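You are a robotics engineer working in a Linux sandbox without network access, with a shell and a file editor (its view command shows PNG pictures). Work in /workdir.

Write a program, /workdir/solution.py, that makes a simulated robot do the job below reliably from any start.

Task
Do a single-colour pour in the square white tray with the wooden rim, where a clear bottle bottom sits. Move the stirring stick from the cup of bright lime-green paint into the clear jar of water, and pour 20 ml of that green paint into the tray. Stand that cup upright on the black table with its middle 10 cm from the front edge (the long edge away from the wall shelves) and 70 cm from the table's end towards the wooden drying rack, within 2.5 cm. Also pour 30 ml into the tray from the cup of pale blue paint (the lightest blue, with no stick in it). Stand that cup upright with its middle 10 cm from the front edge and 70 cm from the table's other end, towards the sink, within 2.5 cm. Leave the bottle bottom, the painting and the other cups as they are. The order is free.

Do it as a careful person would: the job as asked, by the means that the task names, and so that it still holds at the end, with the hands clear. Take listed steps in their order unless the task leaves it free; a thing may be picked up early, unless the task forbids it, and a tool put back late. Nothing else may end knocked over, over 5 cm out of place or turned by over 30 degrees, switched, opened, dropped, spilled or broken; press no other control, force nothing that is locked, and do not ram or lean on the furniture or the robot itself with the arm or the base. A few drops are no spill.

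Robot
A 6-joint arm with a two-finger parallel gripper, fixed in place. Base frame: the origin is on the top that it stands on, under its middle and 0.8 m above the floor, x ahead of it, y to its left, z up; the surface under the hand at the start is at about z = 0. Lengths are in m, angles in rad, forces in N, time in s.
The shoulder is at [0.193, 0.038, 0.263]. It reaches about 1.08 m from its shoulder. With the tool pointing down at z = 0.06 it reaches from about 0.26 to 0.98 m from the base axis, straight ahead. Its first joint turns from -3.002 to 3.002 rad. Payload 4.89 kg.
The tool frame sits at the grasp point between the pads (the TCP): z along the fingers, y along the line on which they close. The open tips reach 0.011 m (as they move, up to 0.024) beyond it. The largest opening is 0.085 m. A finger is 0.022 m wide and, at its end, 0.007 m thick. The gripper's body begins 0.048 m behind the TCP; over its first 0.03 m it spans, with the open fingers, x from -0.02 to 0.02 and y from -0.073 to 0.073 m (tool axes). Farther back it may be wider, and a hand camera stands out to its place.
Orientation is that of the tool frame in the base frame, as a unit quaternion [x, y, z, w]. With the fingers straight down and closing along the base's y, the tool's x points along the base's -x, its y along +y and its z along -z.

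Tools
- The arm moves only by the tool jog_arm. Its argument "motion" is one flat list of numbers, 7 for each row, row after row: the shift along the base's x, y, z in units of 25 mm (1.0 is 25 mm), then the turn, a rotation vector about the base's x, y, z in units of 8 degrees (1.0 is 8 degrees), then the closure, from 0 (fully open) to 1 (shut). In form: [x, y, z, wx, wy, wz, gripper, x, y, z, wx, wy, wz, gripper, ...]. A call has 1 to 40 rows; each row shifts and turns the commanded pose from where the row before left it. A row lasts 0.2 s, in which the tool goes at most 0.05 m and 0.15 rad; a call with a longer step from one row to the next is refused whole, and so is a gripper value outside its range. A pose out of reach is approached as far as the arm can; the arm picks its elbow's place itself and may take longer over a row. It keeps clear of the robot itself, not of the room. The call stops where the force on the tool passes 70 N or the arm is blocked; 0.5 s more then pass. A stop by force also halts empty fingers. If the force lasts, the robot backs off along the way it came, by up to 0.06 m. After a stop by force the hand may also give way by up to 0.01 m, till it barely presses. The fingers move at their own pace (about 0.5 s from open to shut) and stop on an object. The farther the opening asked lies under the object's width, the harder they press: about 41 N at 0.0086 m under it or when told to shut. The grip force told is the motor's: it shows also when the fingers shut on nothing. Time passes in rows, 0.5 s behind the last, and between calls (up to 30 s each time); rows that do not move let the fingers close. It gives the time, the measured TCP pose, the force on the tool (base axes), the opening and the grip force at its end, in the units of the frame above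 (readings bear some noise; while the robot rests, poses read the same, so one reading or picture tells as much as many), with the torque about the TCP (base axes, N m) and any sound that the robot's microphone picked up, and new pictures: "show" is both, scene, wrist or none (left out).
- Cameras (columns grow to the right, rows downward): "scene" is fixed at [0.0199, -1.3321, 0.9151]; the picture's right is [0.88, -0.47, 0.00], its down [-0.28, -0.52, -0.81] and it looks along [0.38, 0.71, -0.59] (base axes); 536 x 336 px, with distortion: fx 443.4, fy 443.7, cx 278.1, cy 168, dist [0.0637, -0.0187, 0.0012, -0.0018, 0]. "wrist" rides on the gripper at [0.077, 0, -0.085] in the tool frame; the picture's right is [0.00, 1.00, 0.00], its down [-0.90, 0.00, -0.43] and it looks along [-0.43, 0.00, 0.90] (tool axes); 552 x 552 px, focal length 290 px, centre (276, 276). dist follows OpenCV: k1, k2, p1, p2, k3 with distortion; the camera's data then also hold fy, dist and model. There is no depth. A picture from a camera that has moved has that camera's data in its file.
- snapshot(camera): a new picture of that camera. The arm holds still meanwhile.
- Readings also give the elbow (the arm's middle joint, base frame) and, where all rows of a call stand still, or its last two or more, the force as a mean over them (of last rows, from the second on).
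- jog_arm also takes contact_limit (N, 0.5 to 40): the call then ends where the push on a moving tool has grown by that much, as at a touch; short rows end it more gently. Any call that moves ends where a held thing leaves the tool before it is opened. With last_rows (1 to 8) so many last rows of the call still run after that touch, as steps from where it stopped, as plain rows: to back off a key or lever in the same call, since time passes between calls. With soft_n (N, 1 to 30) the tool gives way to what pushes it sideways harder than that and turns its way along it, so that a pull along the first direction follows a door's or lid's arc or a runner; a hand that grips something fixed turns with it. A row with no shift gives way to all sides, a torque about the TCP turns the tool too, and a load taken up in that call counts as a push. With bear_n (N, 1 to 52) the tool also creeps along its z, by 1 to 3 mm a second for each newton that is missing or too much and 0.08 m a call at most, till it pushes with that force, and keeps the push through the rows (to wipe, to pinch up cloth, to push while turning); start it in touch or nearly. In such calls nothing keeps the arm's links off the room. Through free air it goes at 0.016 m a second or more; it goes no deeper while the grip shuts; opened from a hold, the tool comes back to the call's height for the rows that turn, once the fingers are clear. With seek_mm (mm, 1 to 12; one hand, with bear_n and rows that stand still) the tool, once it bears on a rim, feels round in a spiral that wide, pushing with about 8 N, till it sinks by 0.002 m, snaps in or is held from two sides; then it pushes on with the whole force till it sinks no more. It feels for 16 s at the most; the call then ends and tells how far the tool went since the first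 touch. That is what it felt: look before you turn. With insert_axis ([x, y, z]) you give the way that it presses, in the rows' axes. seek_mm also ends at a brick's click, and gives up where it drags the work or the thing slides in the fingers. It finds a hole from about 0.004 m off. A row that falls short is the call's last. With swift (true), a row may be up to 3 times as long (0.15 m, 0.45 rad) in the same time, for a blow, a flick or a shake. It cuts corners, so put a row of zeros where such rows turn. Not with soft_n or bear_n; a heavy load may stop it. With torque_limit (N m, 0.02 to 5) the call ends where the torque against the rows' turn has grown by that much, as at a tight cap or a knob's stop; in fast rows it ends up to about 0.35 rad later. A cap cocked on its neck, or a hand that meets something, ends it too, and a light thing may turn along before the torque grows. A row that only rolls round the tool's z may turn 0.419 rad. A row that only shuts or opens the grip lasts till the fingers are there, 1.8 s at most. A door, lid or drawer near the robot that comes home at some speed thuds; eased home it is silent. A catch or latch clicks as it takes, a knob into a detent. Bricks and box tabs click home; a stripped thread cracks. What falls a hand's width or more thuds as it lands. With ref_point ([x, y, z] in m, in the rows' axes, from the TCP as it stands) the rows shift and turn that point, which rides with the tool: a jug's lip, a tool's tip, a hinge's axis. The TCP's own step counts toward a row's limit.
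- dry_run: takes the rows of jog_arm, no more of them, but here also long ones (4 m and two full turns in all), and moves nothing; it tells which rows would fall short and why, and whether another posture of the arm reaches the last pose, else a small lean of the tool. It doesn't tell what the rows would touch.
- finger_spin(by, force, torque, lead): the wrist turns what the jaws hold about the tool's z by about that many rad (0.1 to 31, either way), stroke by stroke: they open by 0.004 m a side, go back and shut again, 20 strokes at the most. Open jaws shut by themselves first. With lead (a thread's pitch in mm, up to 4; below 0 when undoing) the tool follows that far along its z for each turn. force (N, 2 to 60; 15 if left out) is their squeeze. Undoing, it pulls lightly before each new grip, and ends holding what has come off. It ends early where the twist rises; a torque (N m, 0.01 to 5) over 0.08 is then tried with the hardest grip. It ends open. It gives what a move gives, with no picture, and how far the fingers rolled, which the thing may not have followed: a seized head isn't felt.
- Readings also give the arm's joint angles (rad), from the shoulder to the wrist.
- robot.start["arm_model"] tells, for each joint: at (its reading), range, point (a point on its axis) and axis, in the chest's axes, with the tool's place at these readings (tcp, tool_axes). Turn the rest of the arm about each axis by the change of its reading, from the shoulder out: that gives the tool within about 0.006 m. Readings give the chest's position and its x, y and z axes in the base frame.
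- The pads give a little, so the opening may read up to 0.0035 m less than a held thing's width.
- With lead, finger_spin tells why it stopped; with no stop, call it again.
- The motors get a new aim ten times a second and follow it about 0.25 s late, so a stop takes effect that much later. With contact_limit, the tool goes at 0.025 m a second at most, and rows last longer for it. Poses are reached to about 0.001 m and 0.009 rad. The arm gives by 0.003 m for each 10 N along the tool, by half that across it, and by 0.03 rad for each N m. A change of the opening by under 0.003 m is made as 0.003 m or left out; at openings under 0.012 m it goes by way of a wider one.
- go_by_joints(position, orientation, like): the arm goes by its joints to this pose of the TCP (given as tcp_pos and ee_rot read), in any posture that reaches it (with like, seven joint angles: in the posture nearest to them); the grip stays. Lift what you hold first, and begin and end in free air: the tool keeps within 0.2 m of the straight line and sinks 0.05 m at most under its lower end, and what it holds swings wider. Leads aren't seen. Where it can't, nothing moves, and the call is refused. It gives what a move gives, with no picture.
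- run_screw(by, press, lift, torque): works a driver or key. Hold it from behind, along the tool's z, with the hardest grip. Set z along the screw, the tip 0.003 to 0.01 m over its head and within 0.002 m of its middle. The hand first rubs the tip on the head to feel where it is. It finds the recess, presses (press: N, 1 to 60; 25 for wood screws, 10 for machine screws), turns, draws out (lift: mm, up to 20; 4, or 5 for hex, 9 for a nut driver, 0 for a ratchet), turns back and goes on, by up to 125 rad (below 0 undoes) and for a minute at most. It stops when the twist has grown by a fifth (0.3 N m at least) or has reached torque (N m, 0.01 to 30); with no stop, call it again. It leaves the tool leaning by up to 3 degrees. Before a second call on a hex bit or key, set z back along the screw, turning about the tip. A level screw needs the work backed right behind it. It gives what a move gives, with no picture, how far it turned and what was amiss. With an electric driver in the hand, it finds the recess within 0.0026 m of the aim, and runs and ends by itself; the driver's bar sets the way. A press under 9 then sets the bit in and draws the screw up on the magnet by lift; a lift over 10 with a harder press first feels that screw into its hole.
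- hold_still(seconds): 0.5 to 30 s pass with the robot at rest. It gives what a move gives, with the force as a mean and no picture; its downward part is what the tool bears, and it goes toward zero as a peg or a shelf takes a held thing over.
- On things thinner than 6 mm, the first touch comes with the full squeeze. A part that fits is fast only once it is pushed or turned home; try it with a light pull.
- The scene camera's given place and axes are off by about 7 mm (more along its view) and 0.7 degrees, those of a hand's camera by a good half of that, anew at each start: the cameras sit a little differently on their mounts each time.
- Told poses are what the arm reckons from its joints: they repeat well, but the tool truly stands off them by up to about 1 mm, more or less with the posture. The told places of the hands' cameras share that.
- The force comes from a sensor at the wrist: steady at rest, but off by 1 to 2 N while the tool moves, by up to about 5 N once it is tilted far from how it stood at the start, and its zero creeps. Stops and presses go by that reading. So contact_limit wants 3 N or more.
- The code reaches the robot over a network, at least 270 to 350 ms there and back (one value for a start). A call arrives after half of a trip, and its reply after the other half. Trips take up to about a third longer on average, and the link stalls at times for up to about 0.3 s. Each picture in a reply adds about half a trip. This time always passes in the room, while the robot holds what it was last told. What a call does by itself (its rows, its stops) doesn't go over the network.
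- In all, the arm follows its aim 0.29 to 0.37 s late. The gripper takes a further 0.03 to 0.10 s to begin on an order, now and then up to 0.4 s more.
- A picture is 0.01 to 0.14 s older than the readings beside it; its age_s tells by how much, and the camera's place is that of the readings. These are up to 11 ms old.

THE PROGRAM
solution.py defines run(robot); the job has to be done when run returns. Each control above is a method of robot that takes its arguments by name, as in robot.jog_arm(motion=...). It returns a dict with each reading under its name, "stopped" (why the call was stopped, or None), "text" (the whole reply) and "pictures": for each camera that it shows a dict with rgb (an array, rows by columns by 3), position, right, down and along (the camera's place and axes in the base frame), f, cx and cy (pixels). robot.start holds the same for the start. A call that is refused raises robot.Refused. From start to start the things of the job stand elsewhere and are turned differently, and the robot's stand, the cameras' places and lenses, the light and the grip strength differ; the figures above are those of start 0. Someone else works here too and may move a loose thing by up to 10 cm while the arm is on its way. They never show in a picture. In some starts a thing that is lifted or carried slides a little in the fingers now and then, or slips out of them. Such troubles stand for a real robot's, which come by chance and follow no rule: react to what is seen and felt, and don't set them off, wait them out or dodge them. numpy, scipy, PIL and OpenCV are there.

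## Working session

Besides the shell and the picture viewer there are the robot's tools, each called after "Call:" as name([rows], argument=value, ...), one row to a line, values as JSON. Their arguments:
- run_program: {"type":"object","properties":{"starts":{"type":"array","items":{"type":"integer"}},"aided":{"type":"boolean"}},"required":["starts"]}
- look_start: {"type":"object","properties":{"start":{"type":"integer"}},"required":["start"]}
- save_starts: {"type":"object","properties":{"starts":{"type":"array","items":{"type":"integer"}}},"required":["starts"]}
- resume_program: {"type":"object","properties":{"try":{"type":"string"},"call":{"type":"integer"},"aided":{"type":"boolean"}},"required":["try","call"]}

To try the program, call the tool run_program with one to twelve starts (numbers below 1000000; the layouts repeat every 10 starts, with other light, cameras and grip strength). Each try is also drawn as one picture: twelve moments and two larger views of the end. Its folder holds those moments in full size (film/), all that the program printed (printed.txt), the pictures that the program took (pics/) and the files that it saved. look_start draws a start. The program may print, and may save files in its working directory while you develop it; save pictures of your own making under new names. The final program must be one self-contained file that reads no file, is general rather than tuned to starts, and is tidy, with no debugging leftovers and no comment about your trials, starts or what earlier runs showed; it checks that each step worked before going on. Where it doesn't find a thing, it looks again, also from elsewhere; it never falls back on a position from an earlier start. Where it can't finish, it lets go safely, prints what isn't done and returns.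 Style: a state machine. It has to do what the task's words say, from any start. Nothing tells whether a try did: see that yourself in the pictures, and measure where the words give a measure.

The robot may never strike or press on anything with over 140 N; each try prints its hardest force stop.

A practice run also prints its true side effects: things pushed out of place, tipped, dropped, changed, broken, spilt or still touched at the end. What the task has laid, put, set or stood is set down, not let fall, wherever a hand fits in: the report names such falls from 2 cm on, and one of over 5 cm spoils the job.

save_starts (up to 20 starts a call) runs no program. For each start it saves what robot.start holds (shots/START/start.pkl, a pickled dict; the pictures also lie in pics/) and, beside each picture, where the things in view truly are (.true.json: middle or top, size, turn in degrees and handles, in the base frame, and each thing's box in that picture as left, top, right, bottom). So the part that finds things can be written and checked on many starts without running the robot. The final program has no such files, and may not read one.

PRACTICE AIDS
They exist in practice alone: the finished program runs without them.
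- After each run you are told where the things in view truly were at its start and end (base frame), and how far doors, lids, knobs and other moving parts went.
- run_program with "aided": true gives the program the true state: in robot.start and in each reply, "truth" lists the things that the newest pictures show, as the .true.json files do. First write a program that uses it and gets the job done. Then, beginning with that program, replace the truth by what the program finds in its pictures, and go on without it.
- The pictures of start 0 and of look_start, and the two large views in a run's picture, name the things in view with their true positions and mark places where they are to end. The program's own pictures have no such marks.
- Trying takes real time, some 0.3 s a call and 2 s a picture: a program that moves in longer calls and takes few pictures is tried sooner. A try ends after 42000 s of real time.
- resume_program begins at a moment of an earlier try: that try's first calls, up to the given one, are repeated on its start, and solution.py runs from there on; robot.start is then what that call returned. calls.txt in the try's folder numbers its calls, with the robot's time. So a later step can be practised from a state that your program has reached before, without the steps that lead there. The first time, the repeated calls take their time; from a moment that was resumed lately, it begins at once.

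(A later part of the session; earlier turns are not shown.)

```bash
cd /workdir; cat dev/p2_vision.py
```

```text
from p1_core import *  # dev


# ---------------------------------------------------------------- pictures

class Lens:
    """The hand camera's error on its mount: a shift and a turn in its own axes."""

    def __init__(self):
        self.error = np.zeros(6)


class View:
    """A picture of the hand camera, with the fingers masked out."""

    def __init__(self, picture, lens, gap=FULL_GAP):
        self.rgb = picture["rgb"].astype(np.float32)
        self.lens, self.focal = lens, picture["f"]
        self.centre = np.array([picture["cx"], picture["cy"]]) - 0.5
        self.told_place = np.array(picture["position"], float)
        self.told_axes = Rotation.from_matrix(
            np.column_stack([picture["right"], picture["down"], picture["along"]])).as_matrix()
        self.brightness = np.log(self.rgb.mean(2) + 25)
        self.open = self._unhidden(gap)

    def _unhidden(self, gap):
        mask = np.ones(self.rgb.shape[:2], np.uint8)
        tip, half = tip_reach(gap), gap / 2
        boxes = [[(x, y, z) for x in (-0.02, 0.02) for y in (-0.05, 0.05) for z in (-0.052, -0.06)]]
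        for side in (-1, 1):
            for rings in (((tip, 0.011, 0, 0.007), (tip - 0.037, 0.011, 0, 0.012)),
                          ((tip - 0.033, 0.016, 0, 0.022), (-0.06, 0.02, -0.01, 0.06))):
                boxes.append([(x, side * (half + y), z) for z, width, *ys in rings
                              for x in (-width, width) for y in ys])
        for box in boxes:
            local = (np.array(box) - CAMERA_PLACE) @ CAMERA_AXES
            corners = self.centre + self.focal * local[:, :2] / local[:, 2:]
            cv2.fillConvexPoly(mask, cv2.convexHull(corners.astype(np.int32)), 0)
        return cv2.erode(mask, np.ones((21, 21), np.uint8)).astype(np.float32)

    @property
    def place(self):
        return self.told_place + self.told_axes @ self.lens.error[:3]

    @property
    def axes(self):
        return self.told_axes @ turn(self.lens.error[3:])

    def pixels(self, points):
        local = (points - self.place) @ self.axes
        return self.centre + self.focal * local[..., :2] / np.maximum(local[..., 2:], 1e-3)

    def rays(self, pixels):
        flat = (pixels - self.centre) / self.focal
        return np.concatenate([flat, np.ones_like(flat[..., :1])], -1) @ self.axes.T

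    def on_level(self, pixels, z):
        """Where these pixels' rays meet the level plane at height z."""
        rays = self.rays(pixels)
        return self.place + rays * (z - self.place[2]) / np.minimum(rays[..., 2:], -1e-3)

    def pixel_size(self, point):
        return np.linalg.norm(point - self.place) / self.focal

    def sample(self, image, points):
        """An image of this view's size, read at a 2D array of points in the room."""
        pixels = np.clip(self.pixels(points), -1e4, 1e4).astype(np.float32)
        return cv2.remap(image, pixels[..., 0], pixels[..., 1], cv2.INTER_LINEAR)

    def relative_to(self, pose):
        """The same picture with its camera told in another frame, and nothing masked."""
        view, inverse = copy(self), np.linalg.inv(pose)
        view.told_place, view.told_axes = apply(inverse, self.told_place), inverse[:3, :3] @ self.told_axes
        view.open = np.ones_like(self.open)
        return view

    def hide(self, points):
        outline = cv2.convexHull(np.clip(self.pixels(points), -1e4, 1e4).astype(np.int32))
        cv2.fillConvexPoly(self.open, outline, 0)

    def shows(self, point, radius):
        return self.sample(self.open, point + radius * circle(24)[None]).mean() > 0.85


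def circle(count):
    return heading(np.arange(count) * 2 * np.pi / count)


def hue_and_saturation(rgb):
    hsv = cv2.cvtColor(np.asarray(rgb, np.float32).reshape(1, -1, 3), cv2.COLOR_RGB2HSV)
    return hsv[0, :, 0].reshape(rgb.shape[:-1]), hsv[0, :, 1].reshape(rgb.shape[:-1])


def soft_band(x, low, high, edge):
    """1 between low and high, falling to 0 over the edge's width outside."""
    return np.clip(np.minimum(x - low, high - x) / edge + 1, 0, 1)


def woodness(rgb):
    hue, saturation = hue_and_saturation(rgb)
    return (soft_band(hue, 24, 52, 10) * soft_band(saturation, 0.22, 0.62, 0.08)
            * soft_band(rgb.max(-1), 90, 256, 30)).astype(np.float32)


class Grid:
    """A square of level cells round a place, to which pictures are rectified."""

    def __init__(self, middle, half, cell):
        steps = np.arange(-half, half + cell / 2, cell)
        x, y = np.meshgrid(middle[0] + steps, middle[1] + steps)
        self.points, self.cell = np.stack([x, y, np.zeros_like(x)], -1), cell

    def rectify(self, view, image, z):
        return view.sample(image, self.points + UP * z)

    def offsets(self, reach):
        steps = np.arange(-int(reach / self.cell), int(reach / self.cell) + 1) * self.cell
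        return np.meshgrid(steps, steps)

    def peaks(self, score, least, apart):
        """Local maxima as (score, point), the best first."""
        tops = (score >= maximum_filter(score, int(2 * apart / self.cell) + 1)) & (score > least)
        found = []
        for i in np.argsort(-score[tops]):
            point = self.points[tops][i]
            if all(flat_distance(point, other) > apart for _, other in found):
                found.append((float(score[tops][i]), point))
        return found


def ring_evidence(view, grid, z, radius):
    """For each cell: how well the picture's edges follow a level circle round it, and how much shows."""
    image = cv2.GaussianBlur(grid.rectify(view, view.brightness, z), (0, 0), 0.6)
    shown = cv2.erode(grid.rectify(view, view.open, z), np.ones((5, 5), np.uint8))
    gx, gy = cv2.Sobel(image, cv2.CV_32F, 1, 0) / 8, cv2.Sobel(image, cv2.CV_32F, 0, 1) / 8
    norm = shown / (gx * gx + gy * gy + 0.03 ** 2)
    x, y = grid.offsets(radius + 4 * grid.cell)
    ring = np.exp(-0.5 * ((np.hypot(x, y) - radius) / (0.7 * grid.cell)) ** 2)
    ring, angle = ring / ring.sum(), np.arctan2(y, x)
    score = (cv2.filter2D((gx * gx - gy * gy) * norm, -1, ring * np.cos(2 * angle))
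             + cv2.filter2D(2 * gx * gy * norm, -1, ring * np.sin(2 * angle)))
    return score, cv2.filter2D(shown, -1, ring, borderType=cv2.BORDER_CONSTANT)


def pooled_evidence(views, grid, z, radius, slack):
    """Ring evidence averaged over the views that show each cell well; each may be off by the slack."""
    total, weight = 0, 0
    for view in views:
        score, shown = ring_evidence(view, grid, z, radius)
        offset = grid.points + UP * z - view.place
        distance = np.linalg.norm(offset, axis=-1)
        trust = (shown > 0.8) * soft_band(-offset[..., 2] / distance, 0.7, 1, 0.25) * (0.5 / distance) ** 2
        total = total + trust * maximum_filter(score, 2 * round(slack / grid.cell) + 1)
        weight = weight + trust
    return total / (weight + 0.15)


# ---------------------------------------------------------------- cups

@dataclass(eq=False)
class Cup:
    place: np.ndarray
    hue: float
    saturation: float
    whiteness: float            # of its rim
    stick: object = None
    bare: bool = False          # known to hold no stick


def rim_pixels(view, place):
    """Pixels on the bright line of the rim of a cup that stands near this place."""
    centre, spokes = at_height(place, CUP_HEIGHT), circle(48)
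    width = max(0.001, 0.8 * view.pixel_size(centre))
    radii = RIM_MIDDLE + width * np.linspace(-8, 8, 65)
    points = centre + radii[:, None, None] * spokes
    white = gaussian_filter1d(view.sample(view.rgb.min(2), points), 2.5, axis=0)
    ridge = white[8:-8] - np.maximum(white[:-16], white[16:])
    best = ridge[8:-8].argmax(0) + 8
    columns = np.arange(len(spokes))
    good = (ridge[best, columns] > 15) & (view.sample(view.open, points).min(0) > 0.5)
    return view.pixels(points[best + 8, columns][good])


def rim_misfit(view, pixels, place):
    """How far, in pixels, these rim pixels lie off the rim of a cup at this place."""
    points = view.on_level(pixels, CUP_HEIGHT)
    return (np.hypot(*(points[:, :2] - place[:2]).T) - RIM_MIDDLE) / view.pixel_size(at_height(place, CUP_HEIGHT))


def fit_rim(view, place):
    """A cup's place as one view has it, with the rim's pixels; None if no rim shows there."""
    centre = at_height(place, CUP_HEIGHT)
    if not view.shows(centre, RIM_OUTER):
        return None
    grid = Grid(place, 0.055, max(0.001, 0.7 * view.pixel_size(centre)))
    score = ring_evidence(view, grid, CUP_HEIGHT, RIM_MIDDLE)[0]
    score[np.linalg.norm(grid.points - at_height(place, 0), axis=-1) > 0.012] = -1
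    place = rough = grid.points.reshape(-1, 3)[score.argmax()]
    for _ in range(2):
        pixels = rim_pixels(view, place)
        if len(pixels) < 16:
            break
        fit = least_squares(lambda xy: rim_misfit(view, pixels, xy), place[:2], loss="cauchy", f_scale=0.4)
        place = at_height(fit.x, 0)
        pixels = pixels[np.abs(fit.fun) < max(1.0, 0.001 / view.pixel_size(centre))]
    if len(pixels) >= 18:
        return place, pixels
    return (rough, np.empty((0, 2))) if score.max() > 0.55 else None


def held_cup_offset(view, cup_pose):
    """How far a held cup lies off this pose, in its own axes; None if its rim doesn't show."""
    fits = [(fit, dz) for dz in np.arange(-0.016, 0.017, 0.004)
            if (fit := fit_rim(view.relative_to(cup_pose @ make_pose(dz * UP, np.eye(3))), np.zeros(3)))]
    (place, pixels), dz = max(fits, key=lambda pair: len(pair[0][1]), default=((None, []), 0))
    if len(pixels) == 0:
        return None
    local = view.relative_to(cup_pose)

    def misfit(offset):
        points = local.on_level(pixels, CUP_HEIGHT + offset[2])
        return 1000 * (np.hypot(*(points[:, :2] - offset[:2]).T) - RIM_MIDDLE)

    return least_squares(misfit, at_height(place, dz), loss="cauchy", f_scale=0.3, x_scale=0.001).x


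def inside_colour(view, place):
    """The colour inside a cup, leaving out what glare has bleached."""
    radii = np.linspace(0.012, 0.028, 6)[:, None, None]
    inside = view.sample(view.rgb, at_height(place, CUP_HEIGHT) + radii * circle(36)).reshape(-1, 3)
    saturation = hue_and_saturation(inside)[1]
    return np.median(inside[saturation >= 0.6 * np.percentile(saturation, 80)], axis=0)


def rim_whiteness(view, place):
    radii = np.linspace(RIM_INNER - 0.001, RIM_OUTER + 0.001, 5)[:, None, None]
    return np.percentile(view.sample(view.rgb.min(2), at_height(place, CUP_HEIGHT) + radii * circle(36)).max(0), 30)


def find_cups(views, middle, half):
    """The upright cups that these views show round a place."""
    grid = Grid(middle, half, 0.002)
    cups = []
    for _, place in grid.peaks(pooled_evidence(views, grid, CUP_HEIGHT, RIM_MIDDLE, 0.004), 0.4, 0.055):
        fits = [(view, fit[0]) for view in views if (fit := fit_rim(view, place))]
        if fits:
            weights = [view.pixel_size(spot) ** -3 for view, spot in fits]
            colour = np.average([inside_colour(view, spot) for view, spot in fits], axis=0, weights=weights)
            hue, saturation = hue_and_saturation(colour)
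            whiteness = np.median([rim_whiteness(view, spot) for view, spot in fits])
            if whiteness > 105 and np.isfinite(hue):
                cups.append(Cup(np.average([spot for _, spot in fits], axis=0, weights=weights),
                                float(hue), float(saturation), float(whiteness)))
    return cups


def calibrate(lens, views, places):
    """Finds the camera's error on its mount, so that all views agree on where the cups stand."""
    sightings = [(i, view, fit[1]) for i, place in enumerate(places) for view in views
                 if (fit := fit_rim(view, place))]

    def misfit(x):
        lens.error = x[:6] / 1000
        spots = x[6:].reshape(-1, 2) / 1000
        rims = [rim_misfit(view, pixels, spots[i]) for i, view, pixels in sightings]
        return np.concatenate([*rims, x[:3] / 3, x[3:6] / 6, (spots - np.array(places)[:, :2]).ravel()])

    guess = np.concatenate([lens.error, np.array(places)[:, :2].ravel()]) * 1000
    lens.error = least_squares(misfit, guess, loss="soft_l1", f_scale=0.7).x[:6] / 1000


# ---------------------------------------------------------------- sticks

@dataclass
class Stick:
    """A stirring stick: its bare end, the way from there to its painted end, and how sure that is."""
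    top: np.ndarray
    down: np.ndarray
    score: float = 0.0

    @property
    def foot(self):
        return self.top + STICK_LENGTH * self.down


def greenness(rgb):
    hue, saturation = hue_and_saturation(rgb)
    return (soft_band(hue, 80, 135, 15) * soft_band(saturation, 0.4, 1, 0.2)
            * soft_band(rgb.max(-1), 50, 256, 25)).astype(np.float32)


def line_contrast(view, image, tops, downs, stations):
    """For each stick: an image's mean at these distances from its top, less its mean beside them."""
    points = tops[:, None] + np.array(stations)[:, None] * downs[:, None]
    across = unit(np.cross(downs, tops - view.place))[:, None] * 0.9 * STICK_WIDTH
    blurred = cv2.GaussianBlur(image * view.open, (0, 0), max(0.6, 0.002 / view.pixel_size(tops.mean(0))))
    on, left, right = (view.sample(blurred, points + side * across).mean(1) for side in (0, -1, 1))
    return on - (left + right) / 2


def best_stick(views, tops, downs, bare=1.0, painted=0.0):
    """The candidate whose bare end and green length, weighed as given, the views bear out best."""
    score = 0
    for view in views:
        if bare:
            wood = woodness(view.rgb)
            score += bare * (line_contrast(view, wood, tops, downs, [0.004, 0.008, 0.012, 0.016, 0.020])
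                             - 0.4 * line_contrast(view, wood, tops, downs, [-0.004]))
        if painted:
            green = greenness(view.rgb)
            score += painted * (line_contrast(view, green, tops, downs, np.linspace(0.04, 0.11, 12))
                                - 0.2 * line_contrast(view, green, tops, downs, [STICK_LENGTH + 0.005]))
    best = np.argmax(score)
    return Stick(tops[best], downs[best], float(score[best]) / len(views) / (bare + painted))


def combinations(*ranges):
    return [part.ravel() for part in np.meshgrid(*ranges)]


def stick_in_cup(views, place):
    """The stick that leans on the rim of the cup at this place, or None."""
    views = [view for view in views if view.shows(at_height(place, CUP_HEIGHT), RIM_OUTER)]
    if not views:
        return None
    side, lean = combinations(np.arange(0, 360, 2) * DEG, np.arange(14, 40) * DEG)
    up = leaning(side, lean)
    above_rim = STICK_LENGTH - (CUP_HEIGHT - 0.003) / np.cos(lean)
    tops = at_height(place, CUP_HEIGHT) + (RIM_INNER - 0.002) * heading(side) + up * above_rim[:, None]
    stick = best_stick(views, tops, -up)
    return stick if stick.score > 0.2 else None


def stick_in_hand(view, expected, closing):
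    """The held stick, which may have slid and swung between the pads since it was as expected, or None."""
    swing, slide, aside = combinations(np.arange(-40, 41, 1) * DEG, np.arange(-0.008, 0.016, 0.002),
                                       np.arange(-0.008, 0.009, 0.002))
    downs = turn(np.outer(swing, closing)) @ expected.down
    tops = expected.top + slide[:, None] * downs + np.outer(aside, np.cross(closing, expected.down))
    stick = best_stick([view], tops, downs, bare=0, painted=1)
    return stick if stick.score > 0.25 else None


def stick_in_jar(views, jar):
    """The stick that stands or leans in the jar, or None."""
    side, out, foot_side, foot_out = combinations(np.arange(0, 360, 8) * DEG, np.arange(0, 0.045, 0.006),
                                                  np.arange(0, 360, 20) * DEG, np.arange(0, 0.04, 0.009))
    feet = at_height(jar, JAR_FLOOR) + foot_out[:, None] * heading(foot_side)
    span = at_height(jar, JAR_FLOOR) + out[:, None] * heading(side) - feet
    span[:, 2] = np.sqrt(STICK_LENGTH ** 2 - np.sum(span ** 2, 1))
    stick = best_stick(views, feet + span, -span / STICK_LENGTH, painted=1)
    return stick if stick.score > 0.15 else None


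# ---------------------------------------------------------------- the tray, the jar and the table

@dataclass
class Tray:
    place: np.ndarray
    yaw: float

    @property
    def frame(self):
        return make_pose(self.place, turn(self.yaw * UP))

    def corners(self, reach):
        return [self.place + reach * heading(self.yaw + (45 + 90 * i) * DEG) for i in range(4)]


def find_tray(views, middle, half):
    """The square wooden rim with a light floor inside it, or None."""
    grid = Grid(middle, half, 0.003)
    wood, light, shown = 0, 0, 0.02
    for view in views:
        trust = grid.rectify(view, view.open, TRAY_HEIGHT)
        wood = wood + trust * grid.rectify(view, woodness(view.rgb), TRAY_HEIGHT)
        light = light + trust * grid.rectify(view, soft_band(view.rgb.max(2), 130, 256, 50), TRAY_HEIGHT)
        shown = shown + trust
    wood, light = (wood / shown).astype(np.float32), (light / shown).astype(np.float32)
    x, y = grid.offsets(1.6 * TRAY_HALF)
    best = (0.45, None)
    for yaw in np.arange(0, 90, 3) * DEG:
        out = np.maximum(np.abs(x * np.cos(yaw) + y * np.sin(yaw)), np.abs(y * np.cos(yaw) - x * np.sin(yaw)))
        rim, floor = soft_band(out, TRAY_HALF - 0.008, TRAY_HALF - 0.002, 0.003), 1.0 * (out < TRAY_HALF - 0.03)
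        score = (cv2.filter2D(wood, -1, rim / rim.sum() - floor / floor.sum())
                 * cv2.filter2D(light, -1, floor / floor.sum()))
        if score.max() > best[0]:
            best = (score.max(), Tray(grid.points.reshape(-1, 3)[score.argmax()], yaw))
    return best[1]


def find_jars(views, middle, half, cups, slack=0.002):
    """Places, the likeliest first, where the jar's rim and the edge of its water show together."""
    grid = Grid(middle, half, 0.002)
    water = np.max([pooled_evidence(views, grid, z, JAR_RADIUS - 0.004, slack)
                    for z in np.arange(0.044, 0.07, 0.006)], axis=0)
    score = 0.6 * water + 0.4 * pooled_evidence(views, grid, JAR_HEIGHT, JAR_RADIUS - 0.001, slack)
    for cup in cups:
        if cup.whiteness > 0.8 * np.median([other.whiteness for other in cups]):
            score[np.linalg.norm(grid.points - cup.place, axis=-1) < 0.06] = 0
    return grid.peaks(score, 0.2, 0.05)


def puddle_area(view, tray, landing, hue):
    """The area of paint of this hue on the tray's floor, on the landing point's side."""
    grid = Grid(tray.place, 1.45 * TRAY_HALF, 0.001)
    offset = grid.points - tray.place
    out = np.maximum(np.abs(offset @ heading(tray.yaw)), np.abs(offset @ heading(tray.yaw + np.pi / 2)))
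    floor = ((out < TRAY_HALF - 0.004) & (np.linalg.norm(offset, axis=-1) > BOTTLE_FOOT)
             & (offset @ unit(landing - tray.place) > -0.02))
    z = TRAY_FLOOR + PUDDLE_DEPTH / 2
    rgb, shown = grid.rectify(view, view.rgb, z), grid.rectify(view, view.open, z) > 0.99
    hues, saturation = hue_and_saturation(rgb)
    paint = floor & shown & (np.abs(hues - hue) < 30) & (saturation > 0.1)
    paint = cv2.morphologyEx(paint.astype(np.uint8), cv2.MORPH_OPEN, cv2.getStructuringElement(cv2.MORPH_ELLIPSE, (11, 11)))
    if not paint.any():
        return 0.0
    cv2.fillConvexPoly(paint, cv2.convexHull(cv2.findNonZero(paint)), 1)
    return float((paint * floor).sum()) * grid.cell ** 2


def cloth_edges(view):
    """Points where the black cloth meets something lighter: place, outward direction and blur in m."""
    smooth = cv2.GaussianBlur(view.brightness, (0, 0), 1.0)
    gx, gy = cv2.Sobel(smooth, cv2.CV_32F, 1, 0) / 8, cv2.Sobel(smooth, cv2.CV_32F, 0, 1) / 8
    slope = np.hypot(gx, gy)
    rows, columns = np.nonzero((slope > 0.04) & (view.open > 0))
    pixels = np.column_stack([columns, rows]).astype(np.float32)
    normal = unit(np.column_stack([gx[rows, columns], gy[rows, columns]])).astype(np.float32)

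    def beside(image, distance):
        spots = np.clip(pixels + distance * normal, 0, np.array(image.shape[::-1]) - 1.001)
        return map_coordinates(image, spots.T[::-1], order=1)

    before, here, after = (beside(slope, d) for d in (-1, 0, 1))
    dark, light = beside(smooth, -4), np.minimum(beside(smooth, 4), beside(smooth, 8))
    good = (here > before) & (here >= after) & (dark < np.log(110)) & (light - dark > 0.2)
    pixels = (pixels + normal * (0.5 * (before - after) / (before - 2 * here + after - 1e-9))[:, None])[good]
    normal = normal[good]
    points = view.on_level(pixels, 0)
    tangent = unit(view.on_level(pixels + normal[:, ::-1] * [1, -1], 0) - points)
    across = view.on_level(pixels + normal, 0) - points
    across -= tangent * np.sum(across * tangent, 1, keepdims=True)
    near = np.linalg.norm(points - view.place, axis=1) < 1.8
    return points[near], azimuth(across[near]), np.linalg.norm(across[near], axis=1)


class Outline:
    """The cloth's edges in some views, in which the table's four sides are sought."""

    BIN = 0.004

    def __init__(self, views):
        self.points, self.outward, self.blur = (np.concatenate(part) for part in zip(*map(cloth_edges, views)))

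    def _facing(self, angle):
        return np.abs(wrap(self.outward - angle)) < 9 * DEG

    def opposite_sides(self, angle, apart, inside, within=True):
        """The best pair of edges about this far apart round some points: votes and their two offsets."""
        bins = np.arange(-2.2, 2.2, self.BIN)
        offsets = self.points @ heading(angle)
        high, low = (gaussian_filter1d(np.histogram(offsets[self._facing(side) & within], bins)[0] * 1.0, 1)
                     for side in (angle, angle + np.pi))
        middles, held = bins[:-1] + self.BIN / 2, np.array(inside) @ heading(angle)
        low[(middles > held.min() - 0.05) | (middles + apart < held.max() + 0.05)] = -1e9
        span, play = round(apart / self.BIN), round(0.03 / self.BIN)
        votes = np.sqrt(np.maximum(low[:-span], 0)) + np.sqrt(maximum_filter(high, 2 * play + 1)[span:])
        i = np.where(low[:-span] < 0, -1, votes).argmax()
        j = i + span - play + high[i + span - play:i + span + play + 1].argmax()
        return (low[i], high[j]), (middles[i], middles[j])

    def fit_side(self, angle, offset, may_turn, within=True):
        """Refines one side, given by its outward angle and offset: these two and its number of points."""
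        for band in (0.012, 0.006):
            near = (self._facing(angle) & within
                    & (np.abs(self.points @ heading(angle) - offset) < band + self.blur))
            if near.sum() < 25:
                break
            fit = least_squares(
                lambda x: (self.points[near] @ heading(angle + may_turn * x[0]) - x[1]) / (self.blur[near] + 0.001),
                [0, offset], loss="cauchy", f_scale=0.5)
            angle, offset = angle + may_turn * fit.x[0], fit.x[1]
        return angle, offset, int(near.sum())

    def front_edge(self, tray, inside):
        """The long side on whose half the tray lies: its outward angle and its offset, or None."""
        def strength(angle):
            return np.sqrt(np.maximum(self.opposite_sides(angle, TABLE_WIDTH, inside)[0], 0)).sum()

        angle = max(np.arange(0, 180, 0.5) * DEG, key=strength)
        low, high = self.opposite_sides(angle, TABLE_WIDTH, inside)[1]
        if tray.place @ heading(angle) < (low + high) / 2:
            angle, high = angle + np.pi, -low
        angle, offset, count = self.fit_side(angle, high, may_turn=True)
        return (angle, offset) if count >= 150 else None

    def table(self, front, inside):
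        """The table behind this front edge, or None. Facing the wall, the rack is left and the sink right."""
        angle, offset = front
        depth = offset - self.points @ heading(angle)
        within = (depth > 0) & (depth < TABLE_WIDTH)
        to_sink = angle + np.pi / 2
        low, high = self.opposite_sides(to_sink, TABLE_LENGTH, inside, within)[1]
        _, rack_end, rack_count = self.fit_side(to_sink + np.pi, -low, False, within)
        _, sink_end, sink_count = self.fit_side(to_sink, high, False, within)
        if min(rack_count, sink_count) < 25:
            return None
        return Table(offset * heading(angle) - rack_end * heading(to_sink), heading(to_sink), rack_end + sink_end)
```

```bash
cd /workdir; cat dev/p3_scene.py
```

```text
from p2_vision import *  # dev


# ---------------------------------------------------------------- what is known of the scene

class Scene:
    """The things on the table, and the looks by which they are found and followed."""

    def __init__(self, arm):
        self.arm, self.lens = arm, Lens()
        self.cups, self.jar, self.tray, self.table = [], None, None, None
        self.overviews = []

    def room(self, without=None):
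        if self.table is None:
            return Room(self.arm.kinematics, [(0, 0, 3, 0.18)])
        cylinders = [(*self.tray.place[:2], BOTTLE_RADIUS, BOTTLE_TOP)]
        if self.jar is not None and without is not self.jar:
            cylinders.append((*self.jar[:2], JAR_RADIUS + 0.004, STICK_LENGTH + 0.006))
        for cup in self.cups:
            if cup is without:
                continue
            known = cup.stick or cup.bare
            cylinders.append((*cup.place[:2], *((RIM_OUTER, CUP_HEIGHT) if known else (0.05, STICK_LENGTH))))
            if cup.stick:
                cylinders.append((*cup.stick.top[:2], 0.008, cup.stick.top[2] + 0.002))
        return Room(self.arm.kinematics, cylinders, self.table)

    def snap(self):
        return View(self.arm.robot.snapshot(camera="wrist")["pictures"]["wrist"], self.lens, self.arm.gap)

    def look(self, place, target, roll_from=None):
        """A view from this place, or None if the camera can't get there."""
        room = self.room()
        pose = self.arm.viewpoint(place, target, room, roll_from)
        path = pose is not None and self.arm.route(pose, room, hand_spheres(self.arm.gap))
        if not path:
            return None
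        self.arm.follow(path)
        return self.snap()

    def look_round(self, point, count, height=0.27, first=0):
        """Views of a point from several sides."""
        sides, views = np.roll([75, -75, 180, 120, -120, 150, -150, 0], -first) * DEG, []
        for distance in (height / 3, height / 1.5):
            for side in sides:
                if len(views) < count:
                    place = at_height(point, height) + distance * heading(azimuth(point) + side)
                    views += filter(None, [self.look(place, at_height(point, CUP_HEIGHT))])
        if not views:
            raise Trouble("the camera can't get near")
        return views

    # The survey.

    def survey(self):
        """Finds the tray, the table's sides and the cups, with more and more views till all have shown."""
        camera = self.arm.robot.start["pictures"]["scene"]
        centre = azimuth(camera["position"] - camera["along"] * camera["position"][2] / camera["along"][2])
        middle, reach = 0.6 * heading(centre), 0.75
        for fan in ((28, 0, -28), (-56, 14, 56), (84, -14, -84)):
            for side in np.array(fan) * DEG:
                out, height, ahead = (0.42, 0.62, 0.58) if abs(side) > 20 * DEG else (0.62, 0.58, 0.8)
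                self.overviews += filter(None, [self.look(out * heading(centre + side) + height * UP,
                                                          ahead * heading(centre + 0.8 * side),
                                                          np.clip(1.5 * side, -0.7, 0.7))])
            self._settle_lens(self.overviews, middle, reach)
            self.tray = find_tray(self.overviews, middle, reach)
            front = self.tray and Outline(self.overviews).front_edge(self.tray, self._on_table())
            if front:
                break
        else:
            raise Trouble("the tray or the table's front edge was not found")
        for attempt in range(3):
            self._look_at_ends(front, attempt)
            self._settle_lens(self.overviews, middle, reach)
            if self.measure_table():
                self.cups = [cup for cup in self.cups if self.in_work_area(cup.place)]
                return
        raise Trouble("the table's ends were not found")

    def _on_table(self):
        return [np.zeros(3), self.tray.place]

    def _settle_lens(self, views, middle, reach):
        cups = find_cups(views, middle, reach)
        if cups:
            calibrate(self.lens, views, [cup.place for cup in cups])
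        self.cups = find_cups(views, middle, reach)

    def _look_at_ends(self, front, attempt):
        """Looks both ways along the table, with the camera over the stretch that is known to be table."""
        angle, offset = front
        line = (offset - (0.5, 0.35, 0.42)[attempt] * TABLE_WIDTH) * heading(angle)
        towards_tray = heading(angle + np.pi / 2) * np.sign(self.tray.place @ heading(angle + np.pi / 2))
        stations = [place for along in np.arange(0.1, 0.8, 0.05)
                    if 0.38 < np.linalg.norm(place := line + along * towards_tray) < 0.75]
        for way, places in ((-1, stations), (1, stations[::-1])):
            for place in places:
                view = self.look(place + (0.6 + 0.05 * attempt) * UP, place + way * (0.45 + 0.3 * attempt) * towards_tray)
                if view:
                    self.overviews.append(view)
                    break

    def measure_table(self):
        outline = Outline(self.overviews)
        front = outline.front_edge(self.tray, self._on_table())
        table = front and outline.table(front, self._on_table())
        self.table = table or self.table
        return bool(table)

    def in_work_area(self, place):
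        along = (place - self.table.corner) @ self.table.along
        return 0 < self.table.depth(place) < Room.BACK_STRIP and 0 < along < self.table.length

    def sweep(self, attempt):
        """Views from half height over the whole work area, for things that the survey has missed."""
        views = []
        for along in np.arange(0.2, self.table.length - 0.1, 0.3):
            target = self.table.point(along, 0.35)
            if 0.3 < np.linalg.norm(target) < 1.15:
                side = azimuth(target) + np.pi + (0.7, -0.7, 0)[attempt % 3]
                views += filter(None, [self.look(target + 0.15 * heading(side) + 0.48 * UP, target)])
        self.note_cups(views, self.table.point(self.table.length / 2, 0.35), self.table.length / 2)
        return views

    # Single things.

    def note_cups(self, views, middle, half):
        """Brings the list of cups up to date with these views; returns those that they show."""
        found = [cup for cup in find_cups(views, middle, half) if self.in_work_area(cup.place)
                 and (self.jar is None or flat_distance(cup.place, self.jar) > 0.04)]
        missing = [known for known in self.cups
                   if all(flat_distance(known.place, cup.place) > 0.03 for cup in found)]
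        seen = []
        for cup in found:
            same = ([known for known in self.cups if flat_distance(known.place, cup.place) <= 0.03]
                    or sorted((known for known in missing if colour_distance(known, cup) < 1
                               and flat_distance(known.place, cup.place) < 0.25),
                              key=lambda known: colour_distance(known, cup)))
            if same:
                known = same[0]
                missing = [other for other in missing if other is not known]
                known.place, known.hue, known.saturation, known.whiteness = (
                    cup.place, cup.hue, cup.saturation, cup.whiteness)
            else:
                known = cup
                self.cups.append(cup)
            known.stick = stick_in_cup(views, known.place)
            seen.append(known)
        return seen

    def inspect(self, cup):
        """Finds a cup anew from close by, wherever it has been moved; returns the views."""
        for attempt in range(4):
            aim, close = cup.place, attempt % 2 == 0
            views = self.look_round(aim, 2, 0.27 if close else 0.42, first=attempt)
            if cup in self.note_cups(views, aim, 0.15 if close else 0.3) and close:
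                if flat_distance(aim, cup.place) > 0.04:
                    views = self.look_round(cup.place, 2)
                    self.note_cups(views, cup.place, 0.15)
                cup.bare = cup.stick is None
                return views
        self.cups.remove(cup)
        raise Trouble("a cup is no longer where it stood")

    def find_cup(self, choose):
        """The cup that this rule picks from all cups, once a close look has borne the choice out."""
        for attempt in range(4):
            cup = choose(self.cups)
            if cup is None:
                self.sweep(attempt)
                continue
            views = self.inspect(cup)
            if choose(self.cups) is cup:
                return cup, views
        raise Trouble("the cup was not found")

    def jar_near(self, views, place, half, least=0.45):
        jars = find_jars(views, place, half, self.cups)
        return jars[0][1] if jars and jars[0][0] > least else None

    def find_jar(self):
        """Looks closely at the likeliest places till one holds the jar; returns the views."""
        middle, views = self.table.point(self.table.length / 2, 0.35), self.overviews
        places = [] if self.jar is None else [self.jar]
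        for attempt in range(3):
            places += [place for _, place in find_jars(views, middle, self.table.length / 2, self.cups, 0.004)
                       if self.in_work_area(place) and 0.25 < np.linalg.norm(place) < 1.15][:3]
            for place in places:
                close = self.look_round(place, 2, first=attempt)
                jar = self.jar_near(close, place, 0.14)
                if jar is not None:
                    self.jar = jar
                    self.cups = [cup for cup in self.cups if flat_distance(cup.place, jar) > 0.05]
                    return close
            places, views = [], self.sweep(attempt)
        raise Trouble("the jar was not found")


def colour_distance(a, b):
    return np.hypot((a.hue - b.hue) / 15, (a.saturation - b.saturation) / 0.2)


def lime_green(cups):
    return max((cup for cup in cups if 75 < cup.hue < 135 and cup.saturation > 0.5),
               key=lambda cup: cup.saturation, default=None)


def pale_blue(cups):
    return min((cup for cup in cups if 183 < cup.hue < 228 and 0.2 < cup.saturation < 0.65 and not cup.stick),
               key=lambda cup: cup.saturation, default=None)
```

```bash
cd /workdir; cat dev/p4_job.py
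```

```text
from p3_scene import *  # dev


# ---------------------------------------------------------------- ways to hold things

STICK_GAP = 0.025       # the opening with which the stick is approached and let go
STICK_OVERLAP = 0.015   # how much of its bare end the pads cover
GRIP_HEIGHT = 0.059     # of the TCP over a cup's foot
CARRY_HEIGHT = 0.135    # of what hangs from the hand over the table
POUR_HEIGHT = 0.068     # of the tilted cup's lowest point
LANDING = 0.088         # from the tray's middle to where the paint lands
FIRST_TILT, LAST_TILT = 45 * DEG, 100 * DEG


def stick_frame(stick):
    """A pose at the stick's top, with z along it and y through its flat faces."""
    width = unit(np.cross(UP, stick.down))
    return make_pose(stick.top, np.column_stack([width, np.cross(stick.down, width), stick.down]))


def stick_spheres(grip):
    """The stick in the tool's axes; grip is the tool's pose in the stick's frame."""
    points = apply(np.linalg.inv(grip), np.outer(np.linspace(0.02, STICK_LENGTH - 0.005, 6), UP))
    return np.column_stack([points, np.full(len(points), 0.006)])


def stick_grips():
    """Poses of the tool in the stick's frame that pinch its bare end by the flat faces, the straightest first."""
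    for swing in np.array([0, 15, -15, 30, -30]) * DEG:
        for flip in (0, np.pi):
            axes = turn([0, swing, 0]) @ turn([0, 0, flip])
            back = tip_reach(0) + 0.008 * abs(np.sin(swing))
            yield make_pose(STICK_OVERLAP * UP - back * axes[:, 2], axes)


def jar_paths(jar, grip, room):
    """Clear paths that lower the held stick, leaning a little, till its foot is just over the jar's floor."""
    for side in np.arange(0, 360, 15) * DEG:
        up = leaning(side, 12 * DEG)
        foot = at_height(jar, JAR_FLOOR + 0.006) - 0.02 * heading(side)
        low = stick_frame(Stick(foot + STICK_LENGTH * up, -up)) @ grip
        path = straight(shifted(low, CARRY_HEIGHT * UP), low)
        if room.clearance(path, hand_spheres(STICK_GAP)) > 0.01:
            yield path


class CupHold:
    """A cup between the fingers. Its frame lies under its foot, with x towards the lip that pours."""

    def __init__(self, pitch):
        self.grip = make_pose(GRIP_HEIGHT * UP, tool_axes(0, pitch))

    def cup_pose(self, tool_pose):
        return tool_pose @ np.linalg.inv(self.grip)

    def upright(self, foot, yaw):
        return make_pose(foot, turn(yaw * UP)) @ self.grip

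    def tilted(self, landing, yaw, tilt):
        """The tool's pose that has the lip over the landing point."""
        axes = turn(yaw * UP) @ turn([0, tilt, 0])
        lip = np.array([RIM_MIDDLE, 0, CUP_HEIGHT])
        drop = max(0, (axes @ (lip - [CUP_FOOT, 0, 0]))[2])
        return make_pose(at_height(landing, POUR_HEIGHT + drop) - axes @ lip, axes) @ self.grip

    def outline(self, tool_pose):
        rings = [(RIM_OUTER + 0.003) * circle(24) + CUP_HEIGHT * UP, (CUP_FOOT + 0.003) * circle(24)]
        return apply(self.cup_pose(tool_pose), np.concatenate(rings))

    def spheres(self):
        """The hand and the cup, in the tool's axes."""
        rings = [(radius - 0.008) * circle(10) + z * UP for radius, z in ((0.025, 0.006), (0.03, 0.04), (0.036, 0.074))]
        centres = apply(np.linalg.inv(self.grip), np.concatenate(rings))
        return np.concatenate([hand_spheres(2 * RIM_INNER), np.column_stack([centres, np.full(len(centres), 0.008)])])

    def standing_yaws(self, place, room):
        """Headings with which the open hand can go down round a cup at this place, the freest first."""
        options = []
        for yaw in np.arange(0, 360, 7.5) * DEG:
            path = straight(self.upright(at_height(place, CARRY_HEIGHT), yaw), self.upright(place, yaw))
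            gap = room.clearance(path, hand_spheres(FULL_GAP), floor=0)
            if gap > 0.002:
                options.append((min(gap, 0.02) - 0.001 * abs(abs(wrap(yaw - azimuth(place))) - 50 * DEG), yaw))
        return [yaw for _, yaw in sorted(options, reverse=True)]

    def pour_spots(self, tray, room, taken):
        """Landing points and headings along the tray's diagonals that the arm can pour at, far from those taken."""
        def closeness(landing):
            return -round(min((flat_distance(landing, other) for other in taken), default=0), 1)

        tool = self.spheres()
        for skew in np.array([0, 15, -15, 30, -30]) * DEG:
            for landing in sorted(tray.corners(LANDING), key=closeness):
                if all(flat_distance(landing, other) > 1.8 * LANDING for other in taken):
                    for yaw in azimuth(tray.place - landing) + skew + np.array([0, np.pi]):
                        path = [self.tilted(landing, yaw, tilt) for tilt in np.linspace(0, LAST_TILT, 21)]
                        if room.clearance([shifted(path[0], (CARRY_HEIGHT - POUR_HEIGHT) * UP), *path], tool) > 0.008:
                            yield landing, yaw


# ---------------------------------------------------------------- the state machine

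@dataclass
class Portion:
    """One paint's share of the job."""
    name: str
    choose: object
    volume: float
    towards_sink: bool
    poured: float = 0.0
    measured_out: bool = False
    placed: bool = False
    troubles: int = 0
    landing: object = None      # in the tray's frame


class Job:
    """Each state is a method that does one step, checks it and returns the next state."""

    PATIENCE = 5

    def __init__(self, robot):
        self.arm = Arm(robot)
        self.scene = Scene(self.arm)
        self.portions = [Portion("green", lime_green, GREEN_ML, False), Portion("pale blue", pale_blue, BLUE_ML, True)]
        self.stick_in_jar, self.stick_troubles = False, 0
        self.portion = self.cup = self.hold = self.stick_grip = None

    def run(self):
        state = self.survey
        while state:
            try:
                state = state()
            except Trouble as trouble:
                print(f"{state.__name__}: {trouble}")
                state = self.recover

    def survey(self):
        self.scene.survey()
        views = self.scene.find_jar() + self.scene.find_cup(lime_green)[1]
        calibrate(self.scene.lens, self.scene.overviews + views, [cup.place for cup in self.scene.cups])
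        self.scene.measure_table()
        return self.choose_step

    def choose_step(self):
        self.portion = None
        if not self.stick_in_jar and self.stick_troubles < self.PATIENCE:
            return self.pick_stick
        for portion in self.portions:
            blocked = portion.choose is lime_green and not self.stick_in_jar
            if not (portion.measured_out and portion.placed) and portion.troubles < self.PATIENCE and not blocked:
                self.portion = portion
                return self.pick_cup
        return self.finish

    # The stick.

    def pick_stick(self):
        arm, scene = self.arm, self.scene
        cup, _ = scene.find_cup(lime_green)
        if cup.stick is None:
            raise Trouble("there is no stick in the green cup")
        arm.set_gap(STICK_GAP)
        frame, tool = stick_frame(cup.stick), hand_spheres(STICK_GAP)
        for grip in stick_grips():
            pinch = frame @ grip
            near = shifted(pinch, -0.05 * pinch[:3, 2])
            out = shifted(pinch, -0.06 * cup.stick.down)
            lift = straight(pinch, out) + straight(out, shifted(out, (CARRY_HEIGHT - 0.05) * UP))
            if (scene.room(cup).clearance(straight(near, pinch) + lift, tool) > 0.005
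                    and next(jar_paths(scene.jar, grip, scene.room(scene.jar)), None)
                    and (path := arm.route(near, scene.room(), tool))):
                break
        else:
            raise Trouble("the stick can't be reached")
        arm.follow(path)
        if not self.stick_still_there(cup):
            return self.pick_stick
        arm.follow([pinch], step=0.008)
        arm.set_gap(0)
        self.stick_grip = grip
        arm.follow(lift, step=0.012)
        cup.stick, cup.bare = None, True
        self.check_stick_held()
        return self.put_stick

    def stick_still_there(self, cup):
        stick = stick_in_cup([self.scene.snap()], cup.place)
        print("  stick again", stick and np.round([stick.score, *(stick.top - cup.stick.top)], 4))  # dev
        return stick is not None and np.linalg.norm(stick.top - cup.stick.top) < 0.008

    def check_stick_held(self):
        """Looks at the stick in the fingers and notes how it lies there now; returns the view."""
        view, pose = self.scene.snap(), self.arm.pose
        frame = pose @ np.linalg.inv(self.stick_grip)
        stick = stick_in_hand(view, Stick(frame[:3, 3], frame[:3, 2]), frame[:3, 1])
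        print("  held stick", self.arm.gap, stick and np.round([stick.score, *apply(np.linalg.inv(frame), [stick.top, stick.foot]).ravel()], 4))  # dev
        if stick is None:
            self.stick_grip = None
            raise Trouble("the stick is not in the fingers")
        frame = make_pose(stick.top, np.column_stack([np.cross(frame[:3, 1], stick.down), frame[:3, 1], stick.down]))
        self.stick_grip = np.linalg.inv(frame) @ pose
        return view

    def put_stick(self):
        arm, scene = self.arm, self.scene
        for _ in range(4):
            tool = np.concatenate([hand_spheres(0), stick_spheres(self.stick_grip)])
            paths = list(jar_paths(scene.jar, self.stick_grip, scene.room(scene.jar)))
            paths.sort(key=lambda path: np.abs(arm.kinematics.joints(path[0]) - arm.joints).sum())
            descent, path = next(((descent, path) for descent in paths
                                  if (path := arm.route(descent[0], scene.room(), tool, 0.008))), (None, None))
            if path is None:
                raise Trouble("the jar can't be reached")
            arm.follow(path, step=0.03, step_turn=0.1)
            aimed, grip = scene.jar, self.stick_grip
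            jar = scene.jar_near([self.check_stick_held()], aimed, 0.14, 0.35)
            print("  jar again", jar is not None and jar - aimed)  # dev
            if jar is None:
                raise Trouble("the jar is not under the stick")
            scene.jar = jar
            feet = [apply(np.linalg.inv(g), STICK_LENGTH * UP) for g in (grip, self.stick_grip)]
            if flat_distance(jar, aimed) < 0.007 and np.linalg.norm(feet[0] - feet[1]) < 0.008:
                break
        arm.follow(descent, step=0.012)
        arm.set_gap(STICK_GAP)
        self.stick_grip = None
        arm.follow([shifted(arm.aim, 0.08 * UP)], step=0.015)
        arm.set_gap(FULL_GAP)
        return self.check_stick

    def check_stick(self):
        views = self.scene.find_jar()
        stick = stick_in_jar(views, self.scene.jar)
        print("  stick in jar", stick)  # dev
        if stick is None:
            raise Trouble("the stick does not show in the jar")
        self.stick_in_jar = True
        return self.choose_step

    # The cups.

    def goal(self):
        table = self.scene.table
        return table.point(table.length - FROM_END if self.portion.towards_sink else FROM_END, FROM_FRONT)

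    def pour_spots(self, hold):
        tray, frame = self.scene.tray, self.scene.tray.frame
        taken = [apply(frame, other.landing) for other in self.portions if other is not self.portion and other.poured]
        for landing, yaw in hold.pour_spots(tray, self.scene.room(self.cup), taken):
            if not self.portion.poured or flat_distance(landing, apply(frame, self.portion.landing)) < 0.03:
                yield landing, yaw

    def pick_cup(self):
        arm, scene = self.arm, self.scene
        self.cup, _ = scene.find_cup(self.portion.choose)
        cup, room, tool = self.cup, scene.room(self.cup), hand_spheres(FULL_GAP)
        for hold in map(CupHold, np.array([50, 45, 55, 40, 60]) * DEG):
            if hold.standing_yaws(self.goal(), room) and (self.portion.measured_out or next(self.pour_spots(hold), None)):
                yaw, path = next(((yaw, path) for yaw in hold.standing_yaws(cup.place, room) if (path := arm.route(
                    hold.upright(at_height(cup.place, 0.09), yaw), scene.room(), tool))), (None, None))
                if path:
                    break
        else:
            raise Trouble("the cup can't be reached")
        arm.follow(path)
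        fit = fit_rim(scene.snap(), cup.place)
        print("  cup again", fit and fit[0] - cup.place, "yaw", np.degrees(wrap(yaw - scene.table.along[1] * 0 - azimuth(scene.table.along))), hold.grip[:3, 2])  # dev
        if fit is None or flat_distance(fit[0], cup.place) > 0.006:
            return self.pick_cup
        cup.place = fit[0]
        arm.follow([hold.upright(at_height(cup.place, 0.07), yaw), hold.upright(cup.place, yaw)], step=0.012)
        for gap in (0.0615, 0.058, 0.0545):
            arm.set_gap(gap)
            print("  grip", arm.gap, arm.squeeze)  # dev
            if arm.squeeze > 11:
                break
        self.hold = hold
        self.check_cup_held()
        arm.follow([shifted(arm.aim, CARRY_HEIGHT * UP)], step=0.012)
        self.check_cup_held()
        return self.stand_cup if self.portion.measured_out else self.pour

    def check_cup_held(self):
        """Looks at the cup in the fingers and notes how it lies there now; returns the view without it."""
        view, pose = self.scene.snap(), self.arm.pose
        offset = held_cup_offset(view, self.hold.cup_pose(pose))
        print("  held cup", self.arm.gap, self.arm.squeeze, offset is not None and np.round(offset * 1000, 1))  # dev
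        if offset is None or self.arm.squeeze < 3:
            self.hold = None
            raise Trouble("the cup is not in the fingers")
        self.hold.grip = shifted(self.hold.grip, -offset)
        view.hide(self.hold.outline(pose))
        return view

    def carry(self, goals):
        """Carries the upright cup to the first of these (label, pose) pairs that it can; returns the label."""
        room, tool = self.scene.room(self.cup), self.hold.spheres()
        for label, pose in goals:
            if room.clearance([pose], tool) > 0.008 and (path := self.arm.level_route(self.arm.aim, pose, room, tool)):
                self.arm.follow(path, step=0.03, step_turn=0.1)
                return label
        raise Trouble("there is no way to carry the cup")

    def find_tray_again(self):
        scene, hold = self.scene, self.hold
        now = azimuth(hold.cup_pose(self.arm.aim)[:3, 0])
        yaws = sorted(np.arange(0, 360, 15) * DEG, key=lambda yaw: abs(wrap(yaw - now)))
        for distance in (0.25, 0.3, 0.22):
            yaw = self.carry((yaw, hold.upright(at_height(scene.tray.place - distance * heading(yaw), CARRY_HEIGHT + 0.03), yaw))
                             for yaw in yaws)
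            tray = find_tray([self.check_cup_held()], scene.tray.place, 0.3)
            print("  tray", tray)  # dev
            if tray:
                tray.yaw = scene.tray.yaw + wrap(4 * (tray.yaw - scene.tray.yaw)) / 4
                scene.tray = tray
                return
            yaws = [other for other in yaws if abs(wrap(other - yaw)) > 40 * DEG]
        raise Trouble("the tray was not found")

    def pour(self):
        arm, scene, hold, portion = self.arm, self.scene, self.hold, self.portion
        self.find_tray_again()
        raised = (CARRY_HEIGHT - POUR_HEIGHT) * UP
        landing, yaw = self.carry(((landing, yaw), shifted(hold.tilted(landing, yaw, 0), raised))
                                  for landing, yaw in self.pour_spots(hold))
        portion.landing = apply(np.linalg.inv(scene.tray.frame), landing)
        print("  pour", landing, np.degrees(wrap(yaw - azimuth(scene.tray.place - landing))), portion.landing)  # dev
        self.check_cup_held()

        def swing(start, end, step_turn):
            arm.follow([hold.tilted(landing, yaw, tilt) for tilt in np.linspace(start, end, 12)], 0.012, step_turn)

        def measure():
            view = scene.snap()
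            view.hide(hold.outline(arm.pose))
            return 1e6 * PUDDLE_DEPTH * puddle_area(view, scene.tray, landing, self.cup.hue)

        swing(0, FIRST_TILT, 0.08)
        tilt, flow, clock = FIRST_TILT, 0.0, arm.reading["time"]
        while tilt < LAST_TILT:
            left = portion.volume - portion.poured
            if left < 1.5 * flow or (left < 2.5 and flow < 0.2):
                break
            if portion.poured < 0.5:
                tilt += (3 if tilt < 55 * DEG else 1.5) * DEG
            elif flow < 1.6:
                tilt += 0.8 * DEG
            arm.jog([hold.tilted(landing, yaw, tilt)])
            volume = measure()
            flow = (volume - portion.poured) / (arm.reading["time"] - clock)
            portion.poured, clock = volume, arm.reading["time"]
            print(f"    {clock:.1f} tilt {np.degrees(tilt):.1f} volume {volume:.1f} flow {flow:.2f}")  # dev
        swing(tilt, tilt - 15 * DEG, 0.05)
        arm.wait(2)
        portion.poured, portion.measured_out = measure(), True
        print("  poured", portion.poured)  # dev
        swing(tilt - 15 * DEG, 0, 0.08)
        arm.follow([shifted(arm.aim, raised)], step=0.02)
        return self.stand_cup

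    def stand_cup(self):
        arm, hold, goal = self.arm, self.hold, self.goal()
        self.check_cup_held()
        yaw = self.carry((yaw, hold.upright(at_height(goal, CARRY_HEIGHT), yaw))
                         for yaw in hold.standing_yaws(goal, self.scene.room(self.cup)))
        self.check_cup_held()
        arm.follow([hold.upright(at_height(goal, 0.008), yaw)], step=0.015)
        touched = arm.touch(hold.upright(at_height(goal, -0.008), yaw), 4)
        print("  set down", touched, hold.cup_pose(arm.pose)[:3, 3] - goal)  # dev
        arm.set_gap(FULL_GAP)
        self.hold, self.cup.place = None, goal
        arm.follow([shifted(arm.aim, 0.1 * UP)], step=0.015)
        return self.check_cup

    def check_cup(self):
        fit = fit_rim(self.scene.snap(), self.cup.place)
        if fit is None:
            self.scene.inspect(self.cup)
        else:
            self.cup.place = fit[0]
        print("  stands", self.cup.place - self.goal(), self.goal())  # dev
        if flat_distance(self.cup.place, self.goal()) > PLACE_TOLERANCE / 2:
            raise Trouble("the cup stands off its place")
        self.portion.placed = True
        return self.choose_step

    # The ends.

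    def recover(self):
        return None

    def finish(self):
        self.arm.follow([shifted(self.arm.aim, 0.08 * UP)])
        return None


def run(robot):
    Job(robot).run()
```

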